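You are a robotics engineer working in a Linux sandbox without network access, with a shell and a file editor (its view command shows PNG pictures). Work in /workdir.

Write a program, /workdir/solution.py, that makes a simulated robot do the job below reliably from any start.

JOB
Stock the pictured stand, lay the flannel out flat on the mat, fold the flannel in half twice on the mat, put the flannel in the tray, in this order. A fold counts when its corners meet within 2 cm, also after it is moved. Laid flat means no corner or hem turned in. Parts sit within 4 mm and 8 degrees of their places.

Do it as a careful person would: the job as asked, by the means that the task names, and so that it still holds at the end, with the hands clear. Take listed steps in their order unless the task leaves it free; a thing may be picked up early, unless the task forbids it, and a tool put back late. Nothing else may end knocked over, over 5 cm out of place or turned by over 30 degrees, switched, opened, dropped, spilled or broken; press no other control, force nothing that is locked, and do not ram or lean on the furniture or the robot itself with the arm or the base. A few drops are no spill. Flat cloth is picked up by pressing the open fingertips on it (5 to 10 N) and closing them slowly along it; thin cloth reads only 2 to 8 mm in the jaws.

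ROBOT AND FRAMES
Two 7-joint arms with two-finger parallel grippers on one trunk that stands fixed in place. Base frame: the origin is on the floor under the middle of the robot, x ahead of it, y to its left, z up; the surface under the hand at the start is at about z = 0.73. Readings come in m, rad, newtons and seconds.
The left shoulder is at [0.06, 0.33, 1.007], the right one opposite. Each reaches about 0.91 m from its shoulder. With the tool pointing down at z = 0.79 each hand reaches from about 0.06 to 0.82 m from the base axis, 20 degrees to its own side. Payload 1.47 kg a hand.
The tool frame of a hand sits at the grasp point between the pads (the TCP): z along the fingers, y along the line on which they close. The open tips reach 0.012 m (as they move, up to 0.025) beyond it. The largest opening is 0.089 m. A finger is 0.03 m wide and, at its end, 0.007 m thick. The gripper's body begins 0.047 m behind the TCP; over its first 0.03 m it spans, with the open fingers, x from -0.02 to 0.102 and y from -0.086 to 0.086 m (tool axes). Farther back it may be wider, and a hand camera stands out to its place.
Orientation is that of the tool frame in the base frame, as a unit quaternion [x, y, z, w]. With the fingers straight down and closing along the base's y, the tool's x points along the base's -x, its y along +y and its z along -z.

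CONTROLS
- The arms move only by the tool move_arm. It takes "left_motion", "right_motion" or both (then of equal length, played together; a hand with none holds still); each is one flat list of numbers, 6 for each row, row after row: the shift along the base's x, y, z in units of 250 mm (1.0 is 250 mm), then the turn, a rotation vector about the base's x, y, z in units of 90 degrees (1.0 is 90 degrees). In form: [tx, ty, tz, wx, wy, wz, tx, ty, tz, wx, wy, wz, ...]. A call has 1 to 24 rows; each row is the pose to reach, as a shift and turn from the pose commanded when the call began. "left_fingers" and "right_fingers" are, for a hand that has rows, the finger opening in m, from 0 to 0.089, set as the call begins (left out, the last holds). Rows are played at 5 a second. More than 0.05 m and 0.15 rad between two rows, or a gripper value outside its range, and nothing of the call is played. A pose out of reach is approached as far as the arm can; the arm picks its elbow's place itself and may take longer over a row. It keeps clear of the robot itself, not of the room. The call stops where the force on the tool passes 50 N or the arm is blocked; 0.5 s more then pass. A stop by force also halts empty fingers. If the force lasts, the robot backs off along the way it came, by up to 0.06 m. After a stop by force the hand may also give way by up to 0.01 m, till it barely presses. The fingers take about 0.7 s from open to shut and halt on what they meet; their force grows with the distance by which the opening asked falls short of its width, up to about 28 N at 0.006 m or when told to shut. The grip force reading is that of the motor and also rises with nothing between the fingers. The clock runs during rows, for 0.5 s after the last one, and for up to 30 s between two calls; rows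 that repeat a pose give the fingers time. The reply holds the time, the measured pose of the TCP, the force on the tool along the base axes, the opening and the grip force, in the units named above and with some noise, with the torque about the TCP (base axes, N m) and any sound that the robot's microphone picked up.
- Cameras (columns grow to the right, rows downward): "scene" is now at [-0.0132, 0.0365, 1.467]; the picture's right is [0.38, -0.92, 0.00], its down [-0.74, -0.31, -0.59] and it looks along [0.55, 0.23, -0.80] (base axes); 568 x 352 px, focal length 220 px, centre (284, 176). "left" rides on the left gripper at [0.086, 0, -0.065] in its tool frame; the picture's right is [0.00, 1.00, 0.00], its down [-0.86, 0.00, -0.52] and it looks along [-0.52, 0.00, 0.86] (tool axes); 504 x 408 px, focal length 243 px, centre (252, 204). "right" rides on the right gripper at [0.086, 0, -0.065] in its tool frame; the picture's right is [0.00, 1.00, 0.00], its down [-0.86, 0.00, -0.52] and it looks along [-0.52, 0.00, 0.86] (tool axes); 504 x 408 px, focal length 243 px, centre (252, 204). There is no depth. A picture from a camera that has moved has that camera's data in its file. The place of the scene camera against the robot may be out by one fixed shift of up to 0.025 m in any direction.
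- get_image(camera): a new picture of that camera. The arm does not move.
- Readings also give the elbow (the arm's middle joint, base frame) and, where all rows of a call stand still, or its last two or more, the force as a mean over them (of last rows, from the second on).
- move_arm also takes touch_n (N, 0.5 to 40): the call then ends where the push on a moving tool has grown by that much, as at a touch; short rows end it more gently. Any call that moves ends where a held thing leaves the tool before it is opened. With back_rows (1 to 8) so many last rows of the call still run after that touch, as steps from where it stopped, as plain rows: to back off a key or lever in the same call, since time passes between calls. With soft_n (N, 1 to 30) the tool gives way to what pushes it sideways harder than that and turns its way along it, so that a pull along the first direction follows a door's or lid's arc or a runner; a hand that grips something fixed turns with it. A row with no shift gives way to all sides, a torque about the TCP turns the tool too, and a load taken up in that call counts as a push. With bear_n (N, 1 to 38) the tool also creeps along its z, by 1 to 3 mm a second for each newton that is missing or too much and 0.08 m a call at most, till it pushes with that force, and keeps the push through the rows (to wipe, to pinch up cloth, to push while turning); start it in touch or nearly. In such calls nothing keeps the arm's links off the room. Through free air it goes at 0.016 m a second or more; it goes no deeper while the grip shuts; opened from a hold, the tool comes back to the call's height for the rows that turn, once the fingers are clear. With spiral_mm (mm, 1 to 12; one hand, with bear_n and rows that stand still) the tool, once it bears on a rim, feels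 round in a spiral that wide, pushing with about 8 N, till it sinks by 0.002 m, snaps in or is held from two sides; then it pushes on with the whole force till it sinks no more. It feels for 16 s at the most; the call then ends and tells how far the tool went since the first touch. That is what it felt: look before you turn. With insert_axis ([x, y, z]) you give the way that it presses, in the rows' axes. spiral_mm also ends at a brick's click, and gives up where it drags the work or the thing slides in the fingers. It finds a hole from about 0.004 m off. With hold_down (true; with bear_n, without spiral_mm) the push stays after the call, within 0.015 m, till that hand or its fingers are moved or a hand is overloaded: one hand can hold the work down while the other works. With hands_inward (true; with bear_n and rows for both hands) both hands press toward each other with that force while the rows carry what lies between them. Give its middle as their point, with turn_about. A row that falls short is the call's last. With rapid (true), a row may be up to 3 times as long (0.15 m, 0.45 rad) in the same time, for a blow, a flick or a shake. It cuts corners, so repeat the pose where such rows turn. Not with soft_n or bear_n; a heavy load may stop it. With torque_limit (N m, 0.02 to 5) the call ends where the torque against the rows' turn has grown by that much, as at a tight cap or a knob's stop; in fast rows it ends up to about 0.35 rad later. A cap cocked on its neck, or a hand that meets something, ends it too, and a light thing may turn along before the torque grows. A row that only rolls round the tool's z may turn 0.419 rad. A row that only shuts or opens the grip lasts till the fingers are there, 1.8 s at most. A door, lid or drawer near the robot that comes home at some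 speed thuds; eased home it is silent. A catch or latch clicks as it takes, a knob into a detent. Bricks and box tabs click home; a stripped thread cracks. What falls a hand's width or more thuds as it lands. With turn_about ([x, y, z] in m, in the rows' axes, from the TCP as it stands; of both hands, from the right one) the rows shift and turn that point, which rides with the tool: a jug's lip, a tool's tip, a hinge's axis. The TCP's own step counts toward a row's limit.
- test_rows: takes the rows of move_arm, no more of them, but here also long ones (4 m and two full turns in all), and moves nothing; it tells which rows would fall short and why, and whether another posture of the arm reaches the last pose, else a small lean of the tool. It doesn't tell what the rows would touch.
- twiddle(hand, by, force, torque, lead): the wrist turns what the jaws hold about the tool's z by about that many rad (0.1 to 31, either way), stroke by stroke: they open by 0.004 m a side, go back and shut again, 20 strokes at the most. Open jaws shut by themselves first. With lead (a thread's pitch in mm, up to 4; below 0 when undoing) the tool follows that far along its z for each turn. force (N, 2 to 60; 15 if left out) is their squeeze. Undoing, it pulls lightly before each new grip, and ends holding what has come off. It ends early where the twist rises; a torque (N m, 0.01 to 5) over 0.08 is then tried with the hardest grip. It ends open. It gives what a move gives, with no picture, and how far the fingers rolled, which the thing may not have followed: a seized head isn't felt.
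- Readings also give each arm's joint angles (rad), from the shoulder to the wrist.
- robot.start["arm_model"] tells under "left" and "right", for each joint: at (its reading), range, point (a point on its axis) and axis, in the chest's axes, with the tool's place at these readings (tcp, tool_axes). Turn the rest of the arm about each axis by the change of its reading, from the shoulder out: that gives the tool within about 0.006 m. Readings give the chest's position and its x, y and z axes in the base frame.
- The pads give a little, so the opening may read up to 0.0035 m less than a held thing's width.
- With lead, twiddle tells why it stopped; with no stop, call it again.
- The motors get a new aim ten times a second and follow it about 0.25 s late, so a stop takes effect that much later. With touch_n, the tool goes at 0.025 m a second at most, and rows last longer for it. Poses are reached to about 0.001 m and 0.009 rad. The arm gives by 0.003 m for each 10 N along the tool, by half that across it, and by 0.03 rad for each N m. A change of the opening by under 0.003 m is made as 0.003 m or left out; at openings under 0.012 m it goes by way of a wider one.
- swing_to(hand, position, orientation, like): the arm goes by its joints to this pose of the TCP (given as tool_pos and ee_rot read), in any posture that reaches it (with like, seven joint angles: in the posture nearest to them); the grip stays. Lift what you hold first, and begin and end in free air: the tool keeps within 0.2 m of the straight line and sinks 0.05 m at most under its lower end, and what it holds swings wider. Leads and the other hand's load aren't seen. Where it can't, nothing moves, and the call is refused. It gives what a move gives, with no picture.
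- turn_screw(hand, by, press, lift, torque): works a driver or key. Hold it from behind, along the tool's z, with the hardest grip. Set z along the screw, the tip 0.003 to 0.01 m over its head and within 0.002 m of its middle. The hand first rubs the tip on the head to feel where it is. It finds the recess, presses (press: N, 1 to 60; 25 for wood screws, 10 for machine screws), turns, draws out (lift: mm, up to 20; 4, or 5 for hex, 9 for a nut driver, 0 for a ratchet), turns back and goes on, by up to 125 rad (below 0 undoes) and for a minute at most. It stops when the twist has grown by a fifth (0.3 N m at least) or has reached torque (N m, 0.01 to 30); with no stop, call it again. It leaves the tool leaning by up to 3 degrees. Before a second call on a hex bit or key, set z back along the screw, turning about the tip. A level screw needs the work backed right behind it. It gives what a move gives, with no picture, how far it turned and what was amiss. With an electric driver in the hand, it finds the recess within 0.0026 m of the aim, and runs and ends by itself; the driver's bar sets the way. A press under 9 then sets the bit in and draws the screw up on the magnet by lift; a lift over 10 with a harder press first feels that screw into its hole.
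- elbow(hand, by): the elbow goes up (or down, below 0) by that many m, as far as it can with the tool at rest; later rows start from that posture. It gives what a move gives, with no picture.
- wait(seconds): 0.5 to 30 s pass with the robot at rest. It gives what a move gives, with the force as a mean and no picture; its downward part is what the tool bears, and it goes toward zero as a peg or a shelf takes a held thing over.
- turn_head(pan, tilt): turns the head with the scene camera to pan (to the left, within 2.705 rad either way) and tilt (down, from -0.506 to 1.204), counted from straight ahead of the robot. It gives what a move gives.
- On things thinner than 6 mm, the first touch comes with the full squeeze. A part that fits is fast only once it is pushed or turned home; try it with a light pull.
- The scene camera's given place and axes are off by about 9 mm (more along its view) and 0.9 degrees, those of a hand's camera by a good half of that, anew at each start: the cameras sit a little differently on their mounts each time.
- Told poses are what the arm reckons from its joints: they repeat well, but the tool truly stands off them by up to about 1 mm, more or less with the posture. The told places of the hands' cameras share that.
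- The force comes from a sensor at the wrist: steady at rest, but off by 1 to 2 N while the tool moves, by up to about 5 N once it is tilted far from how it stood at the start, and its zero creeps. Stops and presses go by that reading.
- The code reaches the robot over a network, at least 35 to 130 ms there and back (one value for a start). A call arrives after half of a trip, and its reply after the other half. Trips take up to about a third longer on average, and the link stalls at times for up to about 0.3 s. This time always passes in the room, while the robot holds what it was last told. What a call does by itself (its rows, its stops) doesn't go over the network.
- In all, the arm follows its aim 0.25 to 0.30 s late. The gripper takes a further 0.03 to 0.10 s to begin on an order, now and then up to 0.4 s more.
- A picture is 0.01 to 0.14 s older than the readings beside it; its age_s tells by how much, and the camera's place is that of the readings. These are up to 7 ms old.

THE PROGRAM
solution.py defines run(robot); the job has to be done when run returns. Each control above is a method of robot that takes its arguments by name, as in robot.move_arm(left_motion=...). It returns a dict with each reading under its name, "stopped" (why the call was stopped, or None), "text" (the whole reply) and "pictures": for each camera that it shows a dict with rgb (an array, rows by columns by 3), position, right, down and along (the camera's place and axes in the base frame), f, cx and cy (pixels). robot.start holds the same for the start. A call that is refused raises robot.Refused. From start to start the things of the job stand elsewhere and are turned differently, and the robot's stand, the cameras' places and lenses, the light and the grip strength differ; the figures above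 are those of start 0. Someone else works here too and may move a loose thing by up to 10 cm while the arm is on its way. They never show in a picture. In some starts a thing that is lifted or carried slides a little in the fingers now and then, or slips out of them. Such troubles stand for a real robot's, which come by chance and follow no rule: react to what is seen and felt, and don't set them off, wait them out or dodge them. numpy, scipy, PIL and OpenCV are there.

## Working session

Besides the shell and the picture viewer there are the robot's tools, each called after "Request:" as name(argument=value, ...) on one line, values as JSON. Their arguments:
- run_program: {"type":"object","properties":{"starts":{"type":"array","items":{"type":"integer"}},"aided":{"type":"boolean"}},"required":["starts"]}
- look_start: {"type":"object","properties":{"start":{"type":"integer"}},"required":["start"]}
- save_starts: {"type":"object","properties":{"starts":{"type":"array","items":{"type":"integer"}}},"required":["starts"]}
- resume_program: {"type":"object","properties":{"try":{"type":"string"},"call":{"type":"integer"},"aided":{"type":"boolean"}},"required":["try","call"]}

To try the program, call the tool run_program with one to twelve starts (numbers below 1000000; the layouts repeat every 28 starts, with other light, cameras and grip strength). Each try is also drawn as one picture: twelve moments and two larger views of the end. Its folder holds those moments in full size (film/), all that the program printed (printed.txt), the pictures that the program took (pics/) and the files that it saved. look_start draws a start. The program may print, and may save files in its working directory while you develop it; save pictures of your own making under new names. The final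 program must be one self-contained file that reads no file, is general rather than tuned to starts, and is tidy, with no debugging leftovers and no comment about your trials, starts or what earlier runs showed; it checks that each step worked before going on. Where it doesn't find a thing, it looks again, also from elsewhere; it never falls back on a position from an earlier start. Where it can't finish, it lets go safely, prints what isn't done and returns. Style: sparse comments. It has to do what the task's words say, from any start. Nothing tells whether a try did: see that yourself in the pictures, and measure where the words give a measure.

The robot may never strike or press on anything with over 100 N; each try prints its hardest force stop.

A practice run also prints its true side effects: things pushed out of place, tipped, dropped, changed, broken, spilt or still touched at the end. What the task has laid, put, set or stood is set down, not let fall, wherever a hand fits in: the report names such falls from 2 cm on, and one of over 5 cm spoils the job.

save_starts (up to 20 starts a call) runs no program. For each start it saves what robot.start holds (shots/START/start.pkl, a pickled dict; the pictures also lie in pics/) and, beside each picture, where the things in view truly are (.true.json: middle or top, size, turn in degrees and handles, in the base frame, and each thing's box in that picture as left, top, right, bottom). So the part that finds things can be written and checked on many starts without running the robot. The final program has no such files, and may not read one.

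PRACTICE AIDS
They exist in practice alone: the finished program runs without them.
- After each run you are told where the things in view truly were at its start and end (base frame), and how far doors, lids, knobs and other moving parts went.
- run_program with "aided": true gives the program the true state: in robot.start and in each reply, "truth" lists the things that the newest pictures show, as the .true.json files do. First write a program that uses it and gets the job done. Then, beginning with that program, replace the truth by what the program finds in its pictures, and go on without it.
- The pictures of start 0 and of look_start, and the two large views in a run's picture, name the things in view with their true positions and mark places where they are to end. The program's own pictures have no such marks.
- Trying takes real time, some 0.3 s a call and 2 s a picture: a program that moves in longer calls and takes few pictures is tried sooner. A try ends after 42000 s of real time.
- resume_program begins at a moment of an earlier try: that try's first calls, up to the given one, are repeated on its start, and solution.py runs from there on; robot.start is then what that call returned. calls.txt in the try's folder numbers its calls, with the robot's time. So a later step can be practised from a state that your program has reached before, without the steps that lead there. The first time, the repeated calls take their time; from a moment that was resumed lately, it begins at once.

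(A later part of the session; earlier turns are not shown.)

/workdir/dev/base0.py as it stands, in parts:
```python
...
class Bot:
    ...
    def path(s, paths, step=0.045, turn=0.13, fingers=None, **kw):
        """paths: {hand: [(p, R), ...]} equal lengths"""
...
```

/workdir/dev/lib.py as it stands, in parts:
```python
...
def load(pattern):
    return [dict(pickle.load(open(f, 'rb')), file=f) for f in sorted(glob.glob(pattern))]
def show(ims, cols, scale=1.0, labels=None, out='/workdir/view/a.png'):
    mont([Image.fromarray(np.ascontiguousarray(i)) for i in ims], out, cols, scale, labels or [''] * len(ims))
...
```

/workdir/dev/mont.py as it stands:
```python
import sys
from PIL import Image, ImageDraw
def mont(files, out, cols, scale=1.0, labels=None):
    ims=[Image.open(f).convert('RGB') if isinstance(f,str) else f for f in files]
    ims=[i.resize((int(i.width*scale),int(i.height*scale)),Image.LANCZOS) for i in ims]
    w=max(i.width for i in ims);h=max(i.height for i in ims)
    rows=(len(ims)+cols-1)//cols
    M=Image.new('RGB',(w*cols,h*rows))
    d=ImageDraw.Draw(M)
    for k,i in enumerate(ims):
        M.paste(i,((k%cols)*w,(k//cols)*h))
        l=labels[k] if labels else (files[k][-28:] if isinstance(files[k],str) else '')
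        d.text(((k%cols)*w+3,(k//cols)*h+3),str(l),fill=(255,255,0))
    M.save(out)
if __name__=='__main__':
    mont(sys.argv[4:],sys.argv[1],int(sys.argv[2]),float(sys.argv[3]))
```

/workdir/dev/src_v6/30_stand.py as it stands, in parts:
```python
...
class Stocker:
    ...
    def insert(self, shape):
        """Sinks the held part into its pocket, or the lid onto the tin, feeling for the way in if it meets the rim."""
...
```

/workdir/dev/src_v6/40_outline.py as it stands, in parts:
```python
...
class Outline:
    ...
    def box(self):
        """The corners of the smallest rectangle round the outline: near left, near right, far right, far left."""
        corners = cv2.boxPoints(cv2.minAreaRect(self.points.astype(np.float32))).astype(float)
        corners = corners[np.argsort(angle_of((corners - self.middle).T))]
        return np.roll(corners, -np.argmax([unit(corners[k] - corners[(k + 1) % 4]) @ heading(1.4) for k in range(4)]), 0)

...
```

Request:
run_program(starts=[364,365,367,368,369,370,371,372,374,383,384,391], aided=true)

```text
start 364: the program ran to its end; ended at 1071 s after 741 calls; force stops 0; side effects: none; picture: runs/050_start364/film.png
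truly, at the start (base frame, m): polishing stand middle [0.632, 0.645, 0.751], turned -30.0 degrees; wax tin middle [0.445, 0.584, 0.756], turned -62.0 degrees; buffing block middle [0.362, 0.487, 0.756], turned -48.0 degrees; rouge bar middle [0.512, 0.53, 0.767], turned 122.0 degrees; wax tin lid middle [0.323, 0.665, 0.745], turned 9.0 degrees; flannel middle [0.484, 0.218, 0.748], its own corners [[0.351, 0.205, 0.731], [0.416, 0.176, 0.731], [0.568, 0.163, 0.731], [0.491, 0.354, 0.731]], 30% lying open; mat top [0.5, 0.245, 0.73], turned -90.0 degrees; cloth tray top [0.451, -0.131, 0.734], turned -93.0 degrees; tray middle [0.451, -0.131, 0.741], turned -93.0 degrees
truly, at the end (base frame, m): polishing stand middle [0.561, 0.643, 0.751], turned -30.0 degrees; wax tin lid middle [0.513, 0.671, 0.779], turned 9.0 degrees; flannel middle [0.333, 0.269, 0.736], its own corners [[0.34, 0.071, 0.731], [0.341, 0.366, 0.733], [0.394, 0.3, 0.734], [0.49, 0.181, 0.737]], 50% lying open; mat top [0.5, 0.245, 0.73], turned -90.0 degrees; cloth tray top [0.451, -0.131, 0.734], turned -93.0 degrees; tray middle [0.451, -0.131, 0.741], turned -93.0 degrees
lay flat 3.4 g3.6 g2.9 o0.86  z1,12,1,1 >0 t=372
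lay flat 0.9 g2.9 g2.9 curl1.1shear4.9c0[-1,-1,1] o1.00  z1,1,12,10 >1 t=449
foldonce g2.5,2.5 o0.50 P9,10 z1,1,1,1 >2 t=495
foldgain g3.6 g2.5 g4.0 o0.26 A74 z1,1,1,1 >3 t=566
brinther g3.6,4.0 o0.26 A62 z3,1,1,1 >3 t=616
brinther g3.2,3.2 o0.28 A37 z11,11,1,9 >3 t=690
brinther g4.3,3.6 o0.26 A32 z8,4,10,8 >0 t=759
lay flat 1.8 g4.0 g3.6 o0.27 P7,29 z1,28,2,10 >0 t=836
lay flat 3.9 g3.2 g3.6 o0.24  z1,15,1,1 >0 t=906
lay flat 1.1 g3.2 g0.0 g2.5 o0.25  z8,1,1,12 >0 t=996
end t=1071

start 365: the program ran to its end; ended at 1021 s after 657 calls; force stops 0; side effects: none; picture: runs/050_start365/film.png
truly, at the start (base frame, m): polishing stand middle [0.6, 0.567, 0.751], turned 71.0 degrees; wax tin middle [0.384, 0.608, 0.756], turned 141.0 degrees; buffing block middle [0.365, 0.518, 0.759], turned -33.0 degrees; rouge bar middle [0.282, 0.482, 0.767], turned 13.0 degrees; wax tin lid middle [0.298, 0.602, 0.745], turned -105.0 degrees; flannel middle [0.48, 0.206, 0.754], its own corners [[0.367, 0.249, 0.739], [0.41, 0.186, 0.731], [0.529, 0.117, 0.736], [0.544, 0.308, 0.732]], 19% lying open; mat top [0.45, 0.195, 0.73], turned -90.0 degrees; cloth tray top [0.414, -0.075, 0.734], turned -67.0 degrees; tray middle [0.414, -0.075, 0.741], turned -67.0 degrees
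truly, at the end (base frame, m): polishing stand middle [0.552, 0.531, 0.751], turned 69.0 degrees; buffing block middle [0.556, 0.54, 0.767], turned -111.0 degrees; rouge bar middle [0.577, 0.594, 0.775], turned 72.0 degrees; wax tin lid middle [0.532, 0.479, 0.779], turned -110.0 degrees; flannel middle [0.386, 0.163, 0.737], its own corners [[0.436, 0.064, 0.732], [0.445, 0.081, 0.744], [0.459, 0.07, 0.731], [0.464, 0.1, 0.731]], 27% lying open; mat top [0.45, 0.195, 0.73], turned -90.0 degrees; cloth tray top [0.413, -0.116, 0.734], turned -89.0 degrees; tray middle [0.413, -0.116, 0.741], turned -89.0 degrees; polishing board middle [0.428, 0.519, 0.735], turned -95.0 degrees
lay flat 2.4 g1.6 g3.5 o0.81  z1,1,1,7 >0 t=393
lay flat 3.2 g2.9 g8.0 o0.98  z10,1,1,1 >0 t=460
lay flat 2.1 g2.9 g2.9 o0.99  z1,11,10,14 >0 t=534
lay flat 1.6 g2.9 g2.6 o0.99  z4,1,1,10 >0 t=604
lay flat 1.1 g2.9 g2.9 o0.98  z1,11,9,11 >0 t=674
lay flat 0.9 g2.9 g2.9 o0.99  z1,11,4,1 >0 t=756
lay flat 2.4 g2.9 g2.9 curl10.1shear0.7c0[-6,5,12] o1.00  z12,1,12,12 >0 t=833
lay flat 0.4 g1.9 g1.9 curl6.4shear2.5c1[-6,3,10] flat:own1 o1.00  z1,10,1,3 >1 t=909
foldonce g2.6,2.6 o0.52 P9,15 z1,11,1,1 >2 t=954
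end t=1020

start 367: the program ran to its end; ended at 936 s after 635 calls; force stops 0; side effects: none; picture: runs/050_start367/film.png
truly, at the start (base frame, m): polishing stand middle [0.585, 0.549, 0.751], turned 44.0 degrees; wax tin middle [0.429, 0.473, 0.756], turned -113.0 degrees; buffing block middle [0.282, 0.49, 0.759], turned 106.0 degrees; rouge bar middle [0.247, 0.432, 0.757], turned 57.0 degrees; wax tin lid middle [0.31, 0.637, 0.745], turned 153.0 degrees; flannel middle [0.464, 0.219, 0.754], its own corners [[0.339, 0.212, 0.735], [0.4, 0.179, 0.731], [0.556, 0.175, 0.731], [0.456, 0.347, 0.731]], 21% lying open; mat top [0.45, 0.195, 0.73], turned -90.0 degrees; cloth tray top [0.372, -0.139, 0.734], turned -96.0 degrees; leaflet middle [0.692, 0.118, 0.863], turned -96.0 degrees; tray middle [0.372, -0.139, 0.741], turned -96.0 degrees
truly, at the end (base frame, m): polishing stand middle [0.552, 0.572, 0.751], turned 67.0 degrees; buffing block middle [0.556, 0.58, 0.767], turned 67.0 degrees; rouge bar middle [0.579, 0.634, 0.775], turned 67.0 degrees; wax tin lid middle [0.529, 0.52, 0.779], turned 160.0 degrees; flannel middle [0.415, 0.219, 0.732], its own corners [[0.247, 0.384, 0.74], [0.256, 0.056, 0.747], [0.584, 0.05, 0.731], [0.577, 0.378, 0.731]], 98% lying open; mat top [0.45, 0.195, 0.73], turned -90.0 degrees; cloth tray top [0.373, -0.144, 0.734], turned -90.0 degrees; tray middle [0.373, -0.144, 0.741], turned -90.0 degrees; polishing board middle [0.442, 0.546, 0.735], turned -87.0 degrees
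lay flat 2.5 g2.3 g5.3 o0.82  z1,4,1,-9 >0 t=328
lay flat 1.2 g2.3 g2.6 curl0.3shear1.6c0[-2,2,1] o1.00  z1,10,12,21 >1 t=398
foldonce g2.0,2.3 o0.87  z1,9,11,20 >0 t=438
lay flat 1.3 g2.6 o0.89  z1,2,11,20 >0 t=478
lay flat 1.9 g2.6 g2.6 o0.99  z1,2,6,21 >0 t=551
lay flat 0.9 g2.6 g2.6 curl2.0shear1.8c0[0,0,3] o1.00  z3,10,8,1 >1 t=627
foldonce g2.0,2.3 o0.87  z3,12,8,1 >0 t=667
lay flat 1.8 g2.6 g2.6 o0.99  z1,7,3,1 >0 t=742
lay flat 1.0 g9.9 o0.98  z1,6,3,1 >0 t=777
lay flat 0.2 g2.6 g2.6 curl8.3shear3.3c0[-7,5,11] o0.99  z11,11,14,20 >0 t=852
lay flat 0.9 g2.6 g2.6 curl1.3shear2.7c2[-1,0,1] o0.98  z10,17,1,1 >1 t=932
end t=936

start 368: the program ran to its end; ended at 1050 s after 669 calls; force stops 0; side effects: purple cloth is still touched; picture: runs/050_start368/film.png
truly, at the start (base frame, m): polishing stand middle [0.652, 0.615, 0.75], turned -10.0 degrees; wax tin middle [0.503, 0.517, 0.756], turned 178.0 degrees; buffing block middle [0.394, 0.469, 0.754], turned 103.0 degrees; rouge bar middle [0.299, 0.497, 0.757], turned 88.0 degrees; wax tin lid middle [0.302, 0.628, 0.743], turned -114.0 degrees; flannel middle [0.486, 0.227, 0.749], its own corners [[0.355, 0.25, 0.731], [0.403, 0.199, 0.731], [0.561, 0.151, 0.731], [0.536, 0.344, 0.732]], 27% lying open; mat top [0.5, 0.245, 0.73], turned -90.0 degrees; cloth tray top [0.496, -0.038, 0.734], turned -96.0 degrees; tray middle [0.496, -0.038, 0.741], turned -96.0 degrees; polishing board middle [0.475, 0.595, 0.735], turned -89.0 degrees
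truly, at the end (base frame, m): polishing stand middle [0.562, 0.621, 0.751], turned -12.0 degrees; wax tin middle [0.507, 0.632, 0.764], turned -171.0 degrees; buffing block middle [0.571, 0.619, 0.767], turned 168.0 degrees; rouge bar middle [0.629, 0.607, 0.775], turned 77.0 degrees; wax tin lid middle [0.497, 0.585, 0.762], turned -124.0 degrees; flannel middle [0.532, 0.327, 0.914], its own corners [[0.559, 0.271, 0.915], [0.508, 0.271, 0.925], [0.567, 0.212, 0.932], [0.56, 0.302, 0.846]], 11% lying open; mat top [0.5, 0.245, 0.73], turned -90.0 degrees; cloth tray top [0.497, -0.075, 0.734], turned -90.0 degrees; tray middle [0.497, -0.075, 0.741], turned -90.0 degrees; leaflet middle [0.853, 0.296, 0.863], turned -105.0 degrees; polishing board middle [0.477, 0.596, 0.735], turned -89.0 degrees
lay flat 3.2 g1.5 g2.7 o0.89  z1,6,1,1 >0 t=425
lay flat 1.8 g3.2 g2.7 o1.00  z1,7,1,1 >0 t=499
lay flat 2.0 g2.7 g2.7 curl9.5shear0.4c3[-3,4,12] o1.00  z11,5,1,12 >0 t=574
lay flat 1.4 g2.7 curl10.3shear2.2c3[-2,5,12] o0.98  z15,6,1,12 >0 t=622
lay flat 1.1 g2.7 g2.7 curl1.5shear0.4c0[1,-2,1] o1.00  z1,5,9,10 >1 t=703
foldonce g2.4,2.4 o0.50 P4,16 z1,1,1,9 >2 t=749
foldgain g2.7 g12.1 g4.1 o0.26 A66 z1,1,1,1 >3 t=822
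brinther g3.6,4.8 o0.27 A59 z3,2,1,1 >3 t=877
brinther g3.6,4.1 o0.27 A52 z5,1,1,1 >3 t=932
brinther g2.7,4.1 o0.28 A62 z6,2,1,1 >0 t=987
end t=1050

start 369: the program ran to its end; ended at 1064 s after 687 calls; force stops 0; side effects: purple cloth is still touched; picture: runs/050_start369/film.png
truly, at the start (base frame, m): polishing stand middle [0.535, 0.43, 0.751], turned -170.0 degrees; wax tin middle [0.579, 0.63, 0.756], turned -79.0 degrees; buffing block middle [0.313, 0.527, 0.759], turned -60.0 degrees; rouge bar middle [0.378, 0.465, 0.767], turned 94.0 degrees; wax tin lid middle [0.324, 0.616, 0.745], turned 105.0 degrees; flannel middle [0.459, 0.189, 0.75], its own corners [[0.328, 0.223, 0.74], [0.369, 0.171, 0.731], [0.485, 0.108, 0.731], [0.504, 0.307, 0.731]], 28% lying open; mat top [0.45, 0.195, 0.73], turned -90.0 degrees; cloth tray top [0.404, -0.158, 0.734], turned -117.0 degrees; polishing board middle [0.444, 0.544, 0.735], turned -96.0 degrees; tray middle [0.404, -0.158, 0.741], turned -117.0 degrees
truly, at the end (base frame, m): polishing stand middle [0.52, 0.468, 0.751], turned 176.0 degrees; buffing block middle [0.511, 0.469, 0.767], turned -4.0 degrees; rouge bar middle [0.453, 0.472, 0.775], turned 86.0 degrees; wax tin lid middle [0.576, 0.464, 0.779], turned 108.0 degrees; flannel middle [0.357, 0.198, 0.733], its own corners [[0.42, 0.001, 0.732], [0.526, 0.305, 0.731], [0.293, 0.399, 0.733], [0.261, 0.172, 0.734]], 69% lying open; mat top [0.45, 0.195, 0.73], turned -90.0 degrees; cloth tray top [0.407, -0.178, 0.734], turned -112.0 degrees; tray middle [0.407, -0.178, 0.741], turned -112.0 degrees; polishing board middle [0.445, 0.544, 0.735], turned -96.0 degrees
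lay flat 2.7 g1.6 g2.3 curl2.7shear11.7c1[-2,1,4] o0.98  z1,4,1,1 >0 t=378
lay flat 0.7 g2.9 g2.9 curl0.4shear2.3c0[-3,2,1] o1.00  z1,10,11,11 >1 t=458
foldonce g2.3,2.3 o0.53 P6,15 z3,13,1,1 >2 t=506
foldgain g3.6 g3.6 o0.27 A18 z4,1,1,2 >3 t=592
brinther g3.6,8.3 o0.27 A14 z6,1,3,4 >4 t=664
put tray g3.6,12.7 o0.27 A68 z6,5,5,6 >0 t=722
lay flat 2.9 g2.3 g2.1 o0.32  z2,1,8,23 >0 t=814
lay flat 5.5 g2.9 o0.35  z3,1,8,19 >0 t=850
lay flat 5.5 g9.9 o0.35  z2,1,4,17 >0 t=884
lay flat 3.5 g2.9 g2.9 o0.70  z1,1,10,8 >0 t=964
lay flat 1.8 g3.6 g2.9 o0.71  z1,1,4,2 >0 t=1037
end t=1064

start 370: the program ran to its end; ended at 1204 s after 788 calls; force stops 0; side effects: purple cloth is still touched; picture: runs/050_start370/film.png
truly, at the start (base frame, m): polishing stand middle [0.565, 0.591, 0.751], turned 142.0 degrees; wax tin middle [0.28, 0.513, 0.756], turned 150.0 degrees; buffing block middle [0.259, 0.671, 0.753], turned 108.0 degrees; rouge bar middle [0.494, 0.421, 0.757], turned 19.0 degrees; wax tin lid middle [0.391, 0.469, 0.745], turned 96.0 degrees; flannel middle [0.454, 0.212, 0.752], its own corners [[0.323, 0.209, 0.735], [0.383, 0.177, 0.731], [0.542, 0.162, 0.731], [0.477, 0.338, 0.732]], 20% lying open; mat top [0.45, 0.195, 0.73], turned -90.0 degrees; cloth tray top [0.416, -0.117, 0.734], turned -98.0 degrees; tray middle [0.416, -0.117, 0.741], turned -98.0 degrees; polishing board middle [0.431, 0.544, 0.735], turned -91.0 degrees
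truly, at the end (base frame, m): polishing stand middle [0.564, 0.572, 0.751], turned 134.0 degrees; wax tin lid middle [0.602, 0.532, 0.779], turned 95.0 degrees; flannel middle [0.383, 0.159, 0.738], its own corners [[0.443, 0.068, 0.731], [0.476, 0.097, 0.733], [0.477, 0.095, 0.737], [0.446, 0.098, 0.748]], 24% lying open; mat top [0.45, 0.195, 0.73], turned -90.0 degrees; cloth tray top [0.416, -0.149, 0.734], turned -92.0 degrees; tray middle [0.416, -0.149, 0.741], turned -92.0 degrees; polishing board middle [0.431, 0.544, 0.735], turned -91.0 degrees
lay flat 2.0 g2.4 g9.9 o0.92  z1,8,1,1 >0 t=499
lay flat 1.1 g2.7 g2.7 curl12.2shear5.8c3[-10,10,15] o0.98  z10,9,1,15 >0 t=570
lay flat 0.4 g2.7 g2.4 o0.98  z1,3,7,1 >0 t=648
lay flat 0.8 g2.7 g2.7 curl9.5shear4.3c3[-7,7,13] o0.99  z9,9,1,13 >0 t=728
lay flat 2.0 g2.7 g2.4 o0.99  z1,2,7,1 >0 t=806
lay flat 1.1 g2.7 g2.7 curl8.7shear4.5c3[-5,10,13] flat:own1 o0.99  z10,10,1,13 >1 t=887
foldonce g2.4,2.4 o0.51 P12,20 z10,1,5,15 >2 t=936
foldgain g4.1 g3.1 g4.1 o0.27 A39 z1,1,5,18 >3 t=1034
brinther g4.8,4.4 o0.27 A48 z1,3,6,17 >3 t=1106
brinther g4.4,4.1 o0.27 A45 z1,3,6,18 >3 t=1179
end t=1204

start 371: the program ran to its end; ended at 1028 s after 681 calls; force stops 0; side effects: none; picture: runs/050_start371/film.png
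truly, at the start (base frame, m): polishing stand middle [0.51, 0.739, 0.751], turned 68.0 degrees; wax tin middle [0.3, 0.522, 0.753], turned -128.0 degrees; buffing block middle [0.368, 0.649, 0.759], turned 68.0 degrees; rouge bar middle [0.317, 0.787, 0.741], turned -180.0 degrees; wax tin lid middle [0.258, 0.658, 0.745], turned -88.0 degrees; flannel middle [0.499, 0.252, 0.748], its own corners [[0.363, 0.293, 0.731], [0.414, 0.239, 0.731], [0.568, 0.157, 0.731], [0.559, 0.377, 0.731]], 32% lying open; mat top [0.45, 0.295, 0.73], turned -90.0 degrees; cloth tray top [0.398, -0.06, 0.734], turned -72.0 degrees; tray middle [0.398, -0.06, 0.741], turned -72.0 degrees
truly, at the end (base frame, m): polishing stand middle [0.523, 0.657, 0.751], turned 75.0 degrees; wax tin lid middle [0.508, 0.603, 0.779], turned -100.0 degrees; flannel middle [0.375, 0.223, 0.736], its own corners [[0.456, 0.143, 0.74], [0.454, 0.145, 0.732], [0.457, 0.152, 0.731], [0.392, 0.152, 0.731]], 27% lying open; mat top [0.45, 0.295, 0.73], turned -90.0 degrees; cloth tray top [0.396, -0.059, 0.734], turned -83.0 degrees; tray middle [0.396, -0.059, 0.741], turned -83.0 degrees
lay flat 3.3 g3.2 g2.7 o0.76  z3,4,1,1 >0 t=392
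lay flat 2.0 g2.7 g2.7 curl1.9shear3.0c0[1,-2,1] o1.00  z1,1,10,11 >1 t=463
foldonce g2.4,2.4 o0.53 P7,9 z1,5,1,1 >2 t=510
foldgain g3.6 g2.4 g4.1 o0.26 A85 z1,1,1,2 >3 t=582
brinther g4.1,2.7 o0.29 P6,24 z1,6,1,2 >0 t=640
lay flat 3.9 g11.2 o0.31 P25,50 z1,8,2,1 >0 t=675
lay flat 3.5 g2.7 g2.7 o0.66  z14,10,9,6 >0 t=757
lay flat 1.3 g2.7 g2.7 curl7.5shear3.1c3[-3,5,9] o0.99  z6,5,5,9 >0 t=835
lay flat 0.6 g2.4 g2.7 curl3.5shear5.2c0[-3,3,4] o1.00  z4,10,11,10 >1 t=914
foldonce g2.7,2.4 o0.52 P10,16 z7,1,1,9 >2 t=966
end t=1028

start 372: the program ran to its end; ended at 1070 s after 708 calls; force stops 0; side effects: purple cloth is still touched; picture: runs/050_start372/film.png
truly, at the start (base frame, m): polishing stand middle [0.594, 0.54, 0.751], turned 161.0 degrees; wax tin middle [0.401, 0.611, 0.756], turned 171.0 degrees; buffing block middle [0.494, 0.675, 0.759], turned -61.0 degrees; rouge bar middle [0.456, 0.588, 0.767], turned 164.0 degrees; wax tin lid middle [0.368, 0.471, 0.742], turned -12.0 degrees; flannel middle [0.471, 0.216, 0.753], its own corners [[0.352, 0.258, 0.746], [0.387, 0.207, 0.731], [0.538, 0.13, 0.731], [0.542, 0.331, 0.733]], 21% lying open; mat top [0.45, 0.245, 0.73], turned -90.0 degrees; cloth tray top [0.461, -0.056, 0.734], turned -122.0 degrees; tray middle [0.461, -0.056, 0.741], turned -122.0 degrees; polishing board middle [0.425, 0.59, 0.735], turned -90.0 degrees
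truly, at the end (base frame, m): polishing stand middle [0.507, 0.528, 0.751], turned 178.0 degrees; wax tin middle [0.563, 0.524, 0.764], turned 174.0 degrees; buffing block middle [0.499, 0.529, 0.767], turned -3.0 degrees; rouge bar middle [0.44, 0.531, 0.775], turned 177.0 degrees; wax tin lid middle [0.563, 0.524, 0.779], turned -13.0 degrees; flannel middle [0.45, 0.253, 0.731], its own corners [[0.606, 0.08, 0.735], [0.624, 0.407, 0.74], [0.293, 0.431, 0.739], [0.291, 0.114, 0.731]], 100% lying open; mat top [0.45, 0.245, 0.73], turned -90.0 degrees; cloth tray top [0.461, -0.096, 0.734], turned -99.0 degrees; tray middle [0.461, -0.096, 0.741], turned -99.0 degrees; polishing board middle [0.425, 0.59, 0.735], turned -90.0 degrees; leaflet middle [0.812, 0.207, 0.863], turned -97.0 degrees
lay flat 2.3 g5.1 g4.1 o0.44  z27,6,1,1 >0 t=435
lay flat 3.9 g2.7 g4.1 o0.61  z27,8,16,1 >0 t=502
lay flat 5.4 g11.9 g11.6 o0.82  z1,8,1,23 >0 t=576
lay flat 1.3 g3.2 g2.4 o0.97  z1,9,1,1 >0 t=640
lay flat 1.2 g2.7 g2.7 curl4.7shear7.5c0[-1,2,6] o0.99  z6,4,11,18 >1 t=721
foldonce g2.4,2.4 o0.52 P10,29 z9,6,1,1 >0 t=765
lay flat 0.6 g2.7 g1.9 o0.59  z1,12,1,25 >0 t=836
lay flat 3.9 g6.5 g2.7 o1.00  z3,1,13,12 >0 t=902
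lay flat 2.4 g2.7 g2.4 o1.00  z1,1,9,12 >0 t=987
lay flat 2.2 g2.7 g4.3 o1.00  z5,10,10,1 >0 t=1062
end t=1070

start 374: the program ran to its end; ended at 989 s after 679 calls; force stops 0; side effects: purple cloth is still touched; picture: runs/050_start374/film.png
truly, at the start (base frame, m): polishing stand middle [0.649, 0.664, 0.751], turned -50.0 degrees; wax tin middle [0.44, 0.584, 0.756], turned 99.0 degrees; buffing block middle [0.335, 0.614, 0.759], turned 164.0 degrees; rouge bar middle [0.5, 0.61, 0.767], turned 114.0 degrees; wax tin lid middle [0.339, 0.526, 0.741], turned 52.0 degrees; flannel middle [0.562, 0.304, 0.749], its own corners [[0.438, 0.369, 0.746], [0.483, 0.309, 0.731], [0.604, 0.194, 0.731], [0.647, 0.417, 0.731]], 30% lying open; mat top [0.5, 0.295, 0.73], turned -90.0 degrees; cloth tray top [0.469, -0.051, 0.734], turned -75.0 degrees; tray middle [0.469, -0.051, 0.741], turned -75.0 degrees; leaflet middle [0.801, 0.177, 0.863], turned -103.0 degrees
truly, at the end (base frame, m): polishing stand middle [0.608, 0.656, 0.751], turned -62.0 degrees; buffing block middle [0.613, 0.648, 0.767], turned 118.0 degrees; rouge bar middle [0.64, 0.596, 0.775], turned 117.0 degrees; flannel middle [0.519, 0.313, 0.742], its own corners [[0.48, 0.187, 0.731], [0.536, 0.378, 0.731], [0.554, 0.349, 0.737], [0.47, 0.198, 0.733]], 26% lying open; mat top [0.5, 0.295, 0.73], turned -90.0 degrees; cloth tray top [0.467, -0.049, 0.734], turned -85.0 degrees; leaflet middle [0.842, 0.17, 0.863], turned -96.0 degrees; tray middle [0.467, -0.049, 0.741], turned -85.0 degrees; polishing board middle [0.487, 0.654, 0.735], turned -85.0 degrees
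lay flat 6.3 g4.1 o0.38  z-1,1,1,1 >0 t=302
lay flat 3.5 g10.5 g2.4 o0.97  z1,1,3,11 >0 t=382
lay flat 1.2 g2.7 g2.0 curl4.1shear6.9c1[2,1,1] o0.99  z1,1,2,10 >1 t=460
foldonce g2.4,2.4 o0.51 P12,14 z1,3,3,1 >2 t=506
foldgain g4.1 g7.1 o0.27 A36 z4,4,1,2 >3 t=587
brinther g5.1,4.1 o0.26 A31 z6,4,1,4 >3 t=653
brinther g3.7,12.2 o0.26 A56 z3,4,5,2 >3 t=704
brinther g3.7,11.9 o0.26 A50 z3,5,5,2 >0 t=754
lay flat 1.1 g4.1 g3.7 o0.22 P8,10 z4,3,15,6 >0 t=827
lay flat 5.0 g2.7 g3.1 o0.26 P15,34 z1,1,11,3 >0 t=901
lay flat 4.6 g6.1 o0.26 P16,35 z1,1,8,3 >0 t=942
lay flat 4.9 g11.6 o0.26 P14,35 z1,1,7,3 >0 t=981
end t=990

start 383: the program ran to its end; ended at 972 s after 660 calls; force stops 0; side effects: purple cloth is still touched; picture: runs/050_start383/film.png
truly, at the start (base frame, m): polishing stand middle [0.572, 0.571, 0.751], turned 75.0 degrees; wax tin middle [0.44, 0.709, 0.756], turned 8.0 degrees; buffing block middle [0.39, 0.601, 0.759], turned -10.0 degrees; rouge bar middle [0.29, 0.55, 0.767], turned 152.0 degrees; wax tin lid middle [0.276, 0.694, 0.745], turned 57.0 degrees; flannel middle [0.528, 0.27, 0.754], its own corners [[0.41, 0.323, 0.735], [0.451, 0.264, 0.731], [0.589, 0.185, 0.731], [0.602, 0.365, 0.731]], 20% lying open; mat top [0.45, 0.295, 0.73], turned -90.0 degrees; cloth tray top [0.406, 0.061, 0.734], turned -92.0 degrees; tray middle [0.406, 0.061, 0.741], turned -92.0 degrees; polishing board middle [0.432, 0.623, 0.735], turned -87.0 degrees; leaflet middle [0.781, 0.188, 0.863], turned -101.0 degrees
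truly, at the end (base frame, m): polishing stand middle [0.554, 0.606, 0.751], turned 75.0 degrees; wax tin middle [0.539, 0.551, 0.764], turned 8.0 degrees; buffing block middle [0.557, 0.616, 0.767], turned 75.0 degrees; wax tin lid middle [0.539, 0.551, 0.779], turned 58.0 degrees; flannel middle [0.463, 0.268, 0.741], its own corners [[0.483, 0.43, 0.745], [0.377, 0.159, 0.733], [0.614, 0.222, 0.752], [0.479, 0.419, 0.735]], 43% lying open; mat top [0.45, 0.295, 0.73], turned -90.0 degrees; cloth tray top [0.408, 0.024, 0.734], turned -90.0 degrees; leaflet middle [0.781, 0.188, 0.863], turned -101.0 degrees; tray middle [0.408, 0.024, 0.741], turned -90.0 degrees
lay flat 6.0 g2.9 g3.6 o0.44  z3,4,6,4 >0 t=343
lay flat 5.5 g3.6 g43.7 g1.9 o0.87  z3,8,1,4 >0 t=423
lay flat 1.4 g1.9 g2.9 curl3.4shear11.3c0[0,5,2] o0.99  z2,1,11,1 >0 t=498
lay flat 1.5 g2.9 g2.9 curl2.5shear6.4c2[-2,0,1] o0.98  z7,12,1,3 >1 t=576
foldonce g2.4,2.4 stri:own0 o0.51 P14,26 z1,17,1,1 >2 t=619
foldgain g4.3 g2.4 g3.6 o0.27 A69 z6,1,1,3 >3 t=694
brinther g0.0,3.6 o0.26 A68 z5,1,1,3 >3 t=740
brinther g4.8,2.4 o0.30 P20,56 z7,1,1,1 >0 t=793
lay flat 3.3 g3.2 g3.6 o0.37 P14,43 z1,1,7,1 >0 t=875
lay flat 3.0 g3.2 g3.2 o0.42  z12,3,1,2 >0 t=950
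end t=972

start 384: the program ran to its end; ended at 1010 s after 645 calls; force stops 0; side effects: none; picture: runs/050_start384/film.png
truly, at the start (base frame, m): polishing stand middle [0.584, 0.56, 0.751], turned -155.0 degrees; wax tin middle [0.371, 0.535, 0.756], turned -71.0 degrees; buffing block middle [0.244, 0.544, 0.755], turned -102.0 degrees; rouge bar middle [0.439, 0.496, 0.767], turned -153.0 degrees; wax tin lid middle [0.321, 0.637, 0.745], turned -55.0 degrees; flannel middle [0.498, 0.24, 0.753], its own corners [[0.38, 0.257, 0.75], [0.433, 0.208, 0.731], [0.575, 0.163, 0.731], [0.505, 0.356, 0.733]], 19% lying open; mat top [0.45, 0.195, 0.73], turned -90.0 degrees; cloth tray top [0.433, -0.137, 0.734], turned -88.0 degrees; tray middle [0.433, -0.137, 0.741], turned -88.0 degrees
truly, at the end (base frame, m): polishing stand middle [0.558, 0.56, 0.751], turned -98.0 degrees; buffing block middle [0.557, 0.552, 0.767], turned -98.0 degrees; rouge bar middle [0.549, 0.494, 0.775], turned -98.0 degrees; wax tin lid middle [0.566, 0.615, 0.779], turned -48.0 degrees; flannel middle [0.432, 0.207, 0.732], its own corners [[0.247, 0.057, 0.731], [0.54, 0.097, 0.731], [0.617, 0.355, 0.74], [0.289, 0.381, 0.746]], 93% lying open; mat top [0.45, 0.195, 0.73], turned -90.0 degrees; cloth tray top [0.434, -0.136, 0.734], turned -88.0 degrees; tray middle [0.434, -0.136, 0.741], turned -88.0 degrees; leaflet middle [0.8, 0.308, 0.863], turned -90.0 degrees
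lay flat 2.2 g1.5 g3.6 o0.81  z1,8,1,12 >0 t=318
lay flat 2.2 g2.9 g2.9 curl9.1shear1.1c3[-4,-4,2] flat:own0 o1.00  z1,9,1,2 >1 t=393
foldonce g2.5,2.5 o0.51 P5,9 z5,1,1,3 >2 t=441
foldgain g3.6 g5.1 o0.27 A18 z1,1,2,5 >3 t=529
brinther g4.0,6.1 pack:own0 o0.27 A15 z1,2,4,6 >4 t=604
put tray g4.4,12.0 o0.28 P13,22 z5,6,19,8 >0 t=663
lay flat 3.6 g10.8 g10.8 o0.72  z31,1,1,10 >0 t=738
lay flat 4.5 g2.9 g2.9 o0.71  z36,1,2,7 >0 t=819
lay flat 5.0 g2.9 o0.84  z3,1,11,2 >0 t=861
lay flat 3.2 g2.9 g2.9 o0.87  z7,2,1,1 >0 t=943
end t=1010

start 391: the program ran to its end; ended at 1038 s after 705 calls; force stops 0; side effects: purple cloth is still touched; picture: runs/050_start391/film.png
truly, at the start (base frame, m): polishing stand middle [0.437, 0.444, 0.751], turned -91.0 degrees; wax tin middle [0.244, 0.567, 0.752], turned 116.0 degrees; buffing block middle [0.259, 0.472, 0.759], turned 176.0 degrees; rouge bar middle [0.315, 0.452, 0.767], turned 91.0 degrees; wax tin lid middle [0.59, 0.551, 0.745], turned 24.0 degrees; flannel middle [0.46, 0.222, 0.75], its own corners [[0.332, 0.216, 0.731], [0.394, 0.187, 0.731], [0.548, 0.163, 0.731], [0.477, 0.353, 0.731]], 24% lying open; mat top [0.45, 0.195, 0.73], turned -90.0 degrees; cloth tray top [0.38, -0.036, 0.734], turned -88.0 degrees; polishing board middle [0.42, 0.523, 0.735], turned -99.0 degrees; tray middle [0.38, -0.036, 0.741], turned -88.0 degrees; leaflet middle [0.706, 0.125, 0.863], turned -75.0 degrees
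truly, at the end (base frame, m): polishing stand middle [0.43, 0.502, 0.751], turned -98.0 degrees; rouge bar middle [0.421, 0.435, 0.775], turned 81.0 degrees; flannel middle [0.319, 0.259, 0.737], its own corners [[0.4, 0.325, 0.734], [0.217, 0.089, 0.765], [0.486, 0.228, 0.744], [0.337, 0.437, 0.744]], 56% lying open; mat top [0.45, 0.195, 0.73], turned -90.0 degrees; tray middle [0.379, -0.074, 0.741], turned -91.0 degrees; leaflet middle [0.751, 0.135, 0.863], turned -82.0 degrees; polishing board middle [0.42, 0.523, 0.735], turned -99.0 degrees
lay flat 3.1 g2.4 g2.4 o0.66  z1,33,3,1 >0 t=447
lay flat 1.7 g3.2 g2.8 o0.69  z8,-11,1,1 >0 t=524
lay flat 2.0 g2.8 g2.8 curl1.3shear2.5c1[0,4,1] o0.99  z1,1,2,1 >1 t=595
foldonce g2.4,2.4 o0.51 P9,15 z3,2,1,1 >2 t=639
foldgain g3.6 g2.4 g4.0 o0.28 A54 z3,5,2,1 >3 t=710
brinther g2.4,3.6 o0.28 A55 z3,5,3,1 >3 t=753
brinther g4.8,4.4 o0.28 A57 z3,6,4,1 >3 t=802
brinther g3.6,4.4 o0.28 A62 z3,6,3,1 >0 t=855
lay flat 0.7 g12.4 g1.6 o0.28  z4,13,3,1 >0 t=930
lay flat 3.6 g2.0 g10.8 o0.58  z3,23,4,15 >0 t=1001
end t=1038
```

```bash
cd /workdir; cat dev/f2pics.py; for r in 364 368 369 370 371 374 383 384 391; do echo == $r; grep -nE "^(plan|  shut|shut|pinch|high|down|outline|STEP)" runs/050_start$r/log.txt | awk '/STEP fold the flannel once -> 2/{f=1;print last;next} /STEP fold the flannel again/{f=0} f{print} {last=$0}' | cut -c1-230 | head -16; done
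```

```text
"""f2pics.py run...: the left hand's view before and at the crease pinch of fold 2, and the right's at its first pinch"""
import sys; sys.path.insert(0,'/workdir/dev')
from lib import *
ims=[];lab=[]
def crop(p,box,w=200):
    im=p['rgb'][box[0]:box[1],box[2]:box[3]].astype(np.float32)/255
    return cv2.resize((np.clip(im*1.25,0,1)**0.6*255).astype(np.uint8),(w,w),interpolation=cv2.INTER_CUBIC)
for r in sys.argv[1:]:
    fs=sorted(glob.glob('runs/%s/p*.pkl'%r))
    for i,f in enumerate(fs[:-3]):
        if 'left_take_both' in f and 'left_dbgshut' in fs[i+2] and 'right_dbgshut' in fs[i+3]:
            a,b,c=(pickle.load(open(x,'rb')) for x in (f,fs[i+2],fs[i+3]))
            if not any(.4<x['truth'].get('flannel',{}).get('lies_open',0)<.56 for x in (a,b,c)): continue
            ims+=[crop(b,(150,330,162,342)),crop(c,(150,330,162,342))]
            lab+=['%s L%.1f'%(r[-3:],1000*b['state']['left_finger_gap']),'R%.1f'%(1000*c['state']['right_finger_gap'])]
show(ims,8,1,lab)
== 364
129:outline 0.516 uneven 177.7 [0.1714 0.3449] open 0.5 top 0.747 PAIRS 9 10 own 668,111,1 331,114,1 323,118,1 659,115,1 fill 0.980 True
133:plan 0.01 Spot(middle=array([0.4236, 0.1589]), way=array([-1.,  0.]), run_up=0.11) [(array([0.4962, 0.2789]), np.float64(-1.58)), (array([0.4953, 0.1093]), np.float64(-4.72))]
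137:  shut [0.0036]
138:shut open 0.49 top 0.751 PAIRS 8 10 own 665,129,1 334,127,1 325,132,1 657,129,1 [] []
139:pinch True ['left'] [0.0036]
140:  shut [0.0025]
141:shut open 0.46 top 0.78 PAIRS 9 12 own 649,126,1 346,132,1 335,137,1 653,134,1 [array([0.4967, 0.2691, 0.7652])] [0.0036]
142:pinch True ['right'] [0.0025]
143:  shut [0.004]
144:shut open 0.42 top 0.792 PAIRS 18 19 own 631,118,1 361,125,1 345,133,1 643,133,1 [array([0.4955, 0.2692, 0.7765])] [0.0036]
145:pinch True ['right'] [0.004]
146:high open 0.08 top 0.953 ALL 32 own 631,62,66 607,64,71 620,69,45 621,79,47 [array([0.6177, 0.234 , 0.9193]), array([0.6172, 0.0904, 0.9208])] [0.0036, 0.004]
147:down open 0.23 top 0.775 ALL 73 own 488,65,1 432,103,1 496,73,1 502,81,1 [array([0.3577, 0.2349, 0.7414]), array([0.3587, 0.0919, 0.744 ])] [0.004, 0.004]
148:outline 0.258 uneven 248.6 [0.1754 0.179 ] open 0.26 top 0.771 ALL 74 own 488,65,1 431,101,1 496,72,1 502,81,1 fill 0.921 True
== 368
193:outline 0.512 uneven 168.2 [0.1698 0.3456] open 0.5 top 0.748 PAIRS 4 16 own 657,161,1 653,163,1 314,170,1 323,160,9 fill 0.979 True
197:plan 0.07 Spot(middle=array([0.4243, 0.1952]), way=array([-1.,  0.]), run_up=0.11) [(array([0.4884, 0.3283]), np.float64(-1.59)), (array([0.4848, 0.1596]), np.float64(-4.73))]
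201:  shut [0.0027]
202:shut open 0.48 top 0.754 PAIRS 4 13 own 653,179,1 649,178,1 320,188,1 327,179,8 [] []
203:pinch True ['left'] [0.0027]
204:  shut [0.0121]
205:shut open 0.43 top 0.79 PAIRS 4 19 own 636,182,1 633,180,1 335,190,1 347,179,10 [array([0.4876, 0.3177, 0.774 ])] [0.0027]
206:pinch True ['right'] [0.0121]
207:  shut [0.0041]
208:shut open 0.4 top 0.801 PAIRS 2 26 own 618,175,2 617,176,1 350,186,1 369,171,10 [array([0.4882, 0.3182, 0.7842])] [0.0027]
209:pinch True ['right'] [0.0041]
210:high open 0.1 top 0.958 ALL 38 own 641,97,76 638,112,68 642,102,73 630,96,101 [array([0.6185, 0.2695, 0.9192]), array([0.6173, 0.1266, 0.9245])] [0.0027, 0.0041]
211:down open 0.23 top 0.778 ALL 68 own 490,110,1 485,113,1 477,104,1 424,127,1 [array([0.3584, 0.2704, 0.7403]), array([0.3601, 0.1293, 0.7437])] [0.0027, 0.0044]
212:outline 0.261 uneven 247.5 [0.175  0.1825] open 0.26 top 0.755 ALL 66 own 487,108,1 483,111,1 474,102,1 423,125,1 fill 0.918 True
== 369
121:outline 0.520 uneven 165.3 [0.1728 0.3431] open 0.53 top 0.743 PAIRS 6 15 own 597,85,3 265,88,13 257,86,1 593,89,1 fill 0.985 True
125:plan 0.0 Spot(middle=array([0.3895, 0.1578]), way=array([-1.,  0.]), run_up=0.11) [(array([0.4269, 0.253 ]), np.float64(-1.56)), (array([0.4285, 0.0826]), np.float64(-4.7))]
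129:  shut [0.0036]
130:shut open 0.49 top 0.751 PAIRS 3 15 own 594,102,3 268,101,13 259,100,1 592,102,1 [] []
131:pinch True ['left'] [0.0036]
132:  shut [0.0036]
133:shut open 0.45 top 0.781 PAIRS 4 17 own 577,99,3 288,99,13 276,98,1 578,102,1 [array([0.4268, 0.2432, 0.766 ])] [0.0036]
134:pinch True ['right'] [0.0036]
135:high open 0.06 top 0.937 ALL 26 own 602,71,43 577,76,46 592,78,33 590,89,35 [array([0.5834, 0.2331, 0.9191]), array([0.5832, 0.0885, 0.9189])] [0.0036, 0.0036]
136:down open 0.25 top 0.76 ALL 17 own 473,74,4 456,75,1 471,73,1 473,79,2 [array([0.3233, 0.234 , 0.74  ]), array([0.3241, 0.0889, 0.7406])] [0.0036, 0.0036]
137:outline 0.259 uneven 248.1 [0.1704 0.1716] open 0.27 top 0.751 ALL 18 own 474,74,4 456,75,1 471,73,1 473,79,2 fill 0.996 True
== 370
221:outline 0.516 uneven 169.2 [0.1718 0.3446] open 0.51 top 0.747 PAIRS 12 20 own 281,95,10 279,103,1 615,85,5 602,97,15 fill 0.979 True
225:plan 0.0 Spot(middle=array([0.3888, 0.157 ]), way=array([-1.,  0.]), run_up=0.11) [(array([0.4527, 0.2569]), np.float64(-1.61)), (array([0.4466, 0.0861]), np.float64(-4.75))]
227:  shut [0.0041]
228:shut open 0.48 top 0.75 PAIRS 10 20 own 284,109,9 282,115,1 612,101,5 598,111,15 [] []
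229:pinch True ['left'] [0.0041]
230:  shut [0.0031]
231:shut open 0.45 top 0.78 PAIRS 15 21 own 303,105,9 296,115,1 596,99,5 580,109,14 [array([0.4522, 0.2467, 0.7658])] [0.0041]
232:pinch True ['right'] [0.0031]
233:  shut [0.0041]
234:shut open 0.43 top 0.79 PAIRS 20 23 own 314,99,10 302,112,1 591,98,5 570,103,14 [array([0.4521, 0.2471, 0.7761])] [0.0041]
235:pinch True ['right'] [0.0041]
236:high open 0.07 top 0.95 ALL 47 own 562,61,67 578,78,43 589,73,44 605,80,73 [array([0.5826, 0.2332, 0.9198]), array([0.5829, 0.0873, 0.92  ])] [0.0041, 0.0041]
237:down open 0.24 top 0.773 ALL 39 own 437,57,1 468,81,1 469,71,4 441,78,18 [array([0.3239, 0.2332, 0.7412]), array([0.3245, 0.0895, 0.7431])] [0.0041, 0.0044]
238:outline 0.267 uneven 245.5 [0.175  0.1797] open 0.27 top 0.76 ALL 39 own 436,57,1 467,80,1 468,71,5 440,78,18 fill 0.953 True
== 371
127:outline 0.516 uneven 172.3 [0.172  0.3445] open 0.53 top 0.745 PAIRS 7 9 own 608,187,1 273,191,5 265,192,1 602,191,1 fill 0.977 True
131:plan 0.04 Spot(middle=array([0.3748, 0.2209]), way=array([-1.,  0.]), run_up=0.11) [(array([0.438 , 0.3532]), np.float64(-1.57)), (array([0.4385, 0.1837]), np.float64(-4.71))]
133:  shut [0.0036]
134:shut open 0.49 top 0.75 PAIRS 5 9 own 606,204,2 276,205,5 268,206,1 601,205,1 [] []
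135:pinch True ['left'] [0.0036]
136:  shut [0.0024]
137:shut open 0.46 top 0.781 PAIRS 11 14 own 590,200,2 289,208,5 276,211,1 597,209,1 [array([0.4386, 0.3431, 0.7659])] [0.0036]
138:pinch True ['right'] [0.0024]
139:  shut [0.0041]
140:shut open 0.43 top 0.791 PAIRS 18 18 own 575,195,1 305,202,5 288,207,1 587,209,1 [array([0.4379, 0.343 , 0.7761])] [0.0036]
141:pinch True ['right'] [0.0041]
142:high open 0.08 top 0.957 ALL 65 own 599,124,73 536,139,75 567,132,49 574,143,50 [array([0.5686, 0.2963, 0.9192]), array([0.5693, 0.1521, 0.9232])] [0.0036, 0.0041]
143:down open 0.24 top 0.773 ALL 85 own 439,127,1 381,183,1 453,137,1 456,143,2 [array([0.3096, 0.2961, 0.7402]), array([0.3095, 0.1525, 0.7406])] [0.0041, 0.0041]
144:outline 0.261 uneven 247.7 [0.1709 0.1834] open 0.26 top 0.768 ALL 85 own 440,127,1 381,182,1 453,138,1 457,143,2 fill 0.933 True
236:outline 0.513 uneven 172.0 [0.1729 0.3453] open 0.52 top 0.749 PAIRS 10 16 own 606,186,7 598,189,1 263,198,1 272,188,9 fill 0.964 True
240:plan 0.04 Spot(middle=array([0.3748, 0.2209]), way=array([-1.,  0.]), run_up=0.11) [(array([0.4371, 0.3512]), np.float64(-1.58)), (array([0.4358, 0.182 ]), np.float64(-4.72))]
== 374
132:outline 0.509 uneven 167.2 [0.1721 0.3401] open 0.51 top 0.748 PAIRS 12 14 own 657,198,1 647,204,3 320,209,3 323,223,1 fill 0.975 True
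136:plan 0.07 Spot(middle=array([0.4239, 0.2211]), way=array([-1.,  0.]), run_up=0.11) [(array([0.4953, 0.3702]), np.float64(-1.61)), (array([0.4888, 0.2003]), np.float64(-4.75))]
138:  shut [0.0041]
139:shut open 0.48 top 0.75 PAIRS 11 13 own 654,212,1 644,216,3 322,223,3 325,235,1 [] []
140:pinch True ['left'] [0.0041]
141:  shut [0.0075]
142:shut open 0.43 top 0.781 PAIRS 13 14 own 638,211,1 625,215,3 341,219,2 343,232,1 [array([0.4956, 0.3601, 0.766 ])] [0.0041]
143:pinch True ['right'] [0.0071]
144:high open 0.08 top 0.945 ALL 48 own 610,135,43 623,131,85 588,133,52 610,144,46 [array([0.6177, 0.2962, 0.9194]), array([0.6176, 0.1527, 0.9243])] [0.0041, 0.0071]
145:down open 0.24 top 0.762 ALL 36 own 510,139,4 474,138,4 496,133,1 505,149,3 [array([0.359 , 0.2972, 0.7407]), array([0.3589, 0.1531, 0.743 ])] [0.0044, 0.0075]
146:outline 0.263 uneven 246.8 [0.1735 0.179 ] open 0.27 top 0.759 ALL 36 own 510,139,4 474,138,4 495,133,1 504,149,2 fill 0.952 True
== 383
165:outline 0.508 uneven 168.1 [0.1693 0.3467] open 0.51 top 0.749 PAIRS 14 26 own 263,230,1 279,218,17 610,212,1 599,220,1 fill 0.972 True
169:plan 0.19 Spot(middle=array([0.3886, 0.2968]), way=array([-1.,  0.]), run_up=0.11) [(array([0.442 , 0.3781]), np.float64(-1.6)), (array([0.4365, 0.2112]), np.float64(-4.75))]
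171:  shut [0.0043]
172:shut open 0.48 top 0.755 PAIRS 11 25 own 267,244,1 282,231,16 605,228,1 595,233,1 [] []
173:pinch True ['left'] [0.0043]
174:  shut [0.0024]
175:shut open 0.45 top 0.781 PAIRS 14 28 own 273,245,1 293,232,15 589,222,1 592,236,1 [array([0.4416, 0.3685, 0.7656])] [0.0043]
176:pinch True ['right'] [0.0024]
177:  shut [0.0036]
178:shut open 0.43 top 0.792 PAIRS 24 32 own 286,238,1 311,224,15 571,211,1 585,231,1 [array([0.4421, 0.3674, 0.7761])] [0.0043]
179:pinch True ['right'] [0.0036]
180:high open 0.08 top 0.957 ALL 41 own 590,208,49 577,202,81 584,201,77 596,222,51 [array([0.5819, 0.371 , 0.9191]), array([0.5823, 0.2302, 0.9281])] [0.0043, 0.0036]
181:down open 0.24 top 0.775 ALL 69 own 467,214,5 406,236,1 453,200,1 474,223,3 [array([0.3225, 0.3714, 0.7406]), array([0.3245, 0.2307, 0.7448])] [0.0053, 0.0036]
182:outline 0.265 uneven 246.4 [0.1719 0.1865] open 0.27 top 0.77 ALL 69 own 467,214,6 406,235,1 454,200,1 474,223,3 fill 0.926 True
== 384
111:outline 0.508 uneven 169.7 [0.1726 0.3415] open 0.51 top 0.744 PAIRS 5 9 own 278,100,5 277,102,1 613,101,1 604,99,3 fill 0.968 True
115:plan 0.0 Spot(middle=array([0.3896, 0.1582]), way=array([-1.,  0.]), run_up=0.11) [(array([0.4463, 0.2622]), np.float64(-1.59)), (array([0.4439, 0.0952]), np.float64(-4.73))]
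117:  shut [0.0036]
118:shut open 0.48 top 0.751 PAIRS 4 10 own 281,113,5 280,113,1 611,114,1 602,111,3 [] []
119:pinch True ['left'] [0.0036]
120:  shut [0.0051]
121:shut open 0.44 top 0.782 PAIRS 4 9 own 294,116,5 292,116,1 595,113,1 587,111,4 [array([0.4465, 0.2523, 0.7662])] [0.0036]
122:pinch True ['right'] [0.0051]
123:high open 0.07 top 0.938 ALL 24 own 570,81,42 584,82,38 588,83,36 593,82,50 [array([0.5835, 0.2325, 0.9187]), array([0.5836, 0.0915, 0.9194])] [0.0036, 0.0051]
124:down open 0.25 top 0.762 ALL 18 own 456,76,1 469,81,1 474,76,2 464,78,5 [array([0.3244, 0.2328, 0.7409]), array([0.3234, 0.0913, 0.7419])] [0.004, 0.0055]
125:outline 0.259 uneven 248.2 [0.1727 0.1744] open 0.27 top 0.748 ALL 18 own 457,76,1 470,81,1 475,76,2 465,78,5 fill 0.966 True
== 391
154:outline 0.516 uneven 166.3 [0.1721 0.3465] open 0.51 top 0.749 PAIRS 9 15 own 247,158,3 583,167,2 585,182,1 249,167,1 fill 0.971 True
158:plan 0.01 Spot(middle=array([0.39  , 0.1959]), way=array([-1.,  0.]), run_up=0.11) [(array([0.4131, 0.3295]), np.float64(-1.56)), (array([0.4154, 0.1589]), np.float64(-4.7))]
162:  shut [0.0036]
163:shut open 0.48 top 0.751 PAIRS 8 13 own 250,172,3 580,181,3 583,193,1 251,180,1 [] []
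164:pinch True ['left'] [0.0036]
165:  shut [0.0024]
166:shut open 0.46 top 0.781 PAIRS 12 18 own 263,172,2 566,181,3 576,196,1 259,183,1 [array([0.4134, 0.3194, 0.7662])] [0.0036]
167:pinch True ['right'] [0.0024]
168:  shut [0.004]
169:shut open 0.42 top 0.791 PAIRS 23 24 own 281,163,3 550,174,3 565,192,1 266,181,4 [array([0.4131, 0.3195, 0.7761])] [0.0036]
170:pinch True ['right'] [0.004]
171:high open 0.08 top 0.954 ALL 36 own 594,97,68 610,109,68 597,115,43 584,118,45 [array([0.5837, 0.2712, 0.919 ]), array([0.5843, 0.1264, 0.9214])] [0.0036, 0.004]
172:down open 0.25 top 0.774 ALL 55 own 423,89,2 449,101,5 472,112,3 468,121,1 [array([0.3249, 0.2715, 0.7411]), array([0.3233, 0.1275, 0.7401])] [0.004, 0.004]
173:outline 0.279 uneven 241.5 [0.1836 0.1903] open 0.28 top 0.759 ALL 54 own 424,89,3 449,101,5 472,113,2 468,121,1 fill 0.896 True
```

```bash
cd /workdir; cat > dev/f2b.py <<'E'
import sys; sys.path.insert(0,'/workdir/dev')
from lib import *
ims=[];lab=[]
def crop(p,box,w=260):
    im=p['rgb'][box[0]:box[1],box[2]:box[3]].astype(np.float32)/255
    return cv2.resize((np.clip(im*1.25,0,1)**0.6*255).astype(np.uint8),(w,w),interpolation=cv2.INTER_CUBIC)
for r in sys.argv[1:]:
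    fs=sorted(glob.glob('runs/%s/p*.pkl'%r))
    for i,f in enumerate(fs[:-3]):
        if 'left_take_both' in f and 'left_dbgshut' in fs[i+2] and 'right_dbgshut' in fs[i+3]:
            xs=[pickle.load(open(x,'rb')) for x in fs[i+2:i+5]]
            if not any(.4<x['truth'].get('flannel',{}).get('lies_open',0)<.56 for x in xs): continue
            for x,n in zip(xs,fs[i+2:i+5]):
                h='left' if '_left_' in n else 'right'
                ims.append(crop(x,(170,330,172,332)) if 'shut' in n else np.zeros((260,260,3),np.uint8)); lab.append('%s %s %.1f'%(r[-3:],h,1000*x['state'][h+'_finger_gap']))
show(ims,6,1,lab)
E
python3 dev/f2b.py 050_start{364,368,369,370,371,374,383,384,391}
```

```text
(no output)
```

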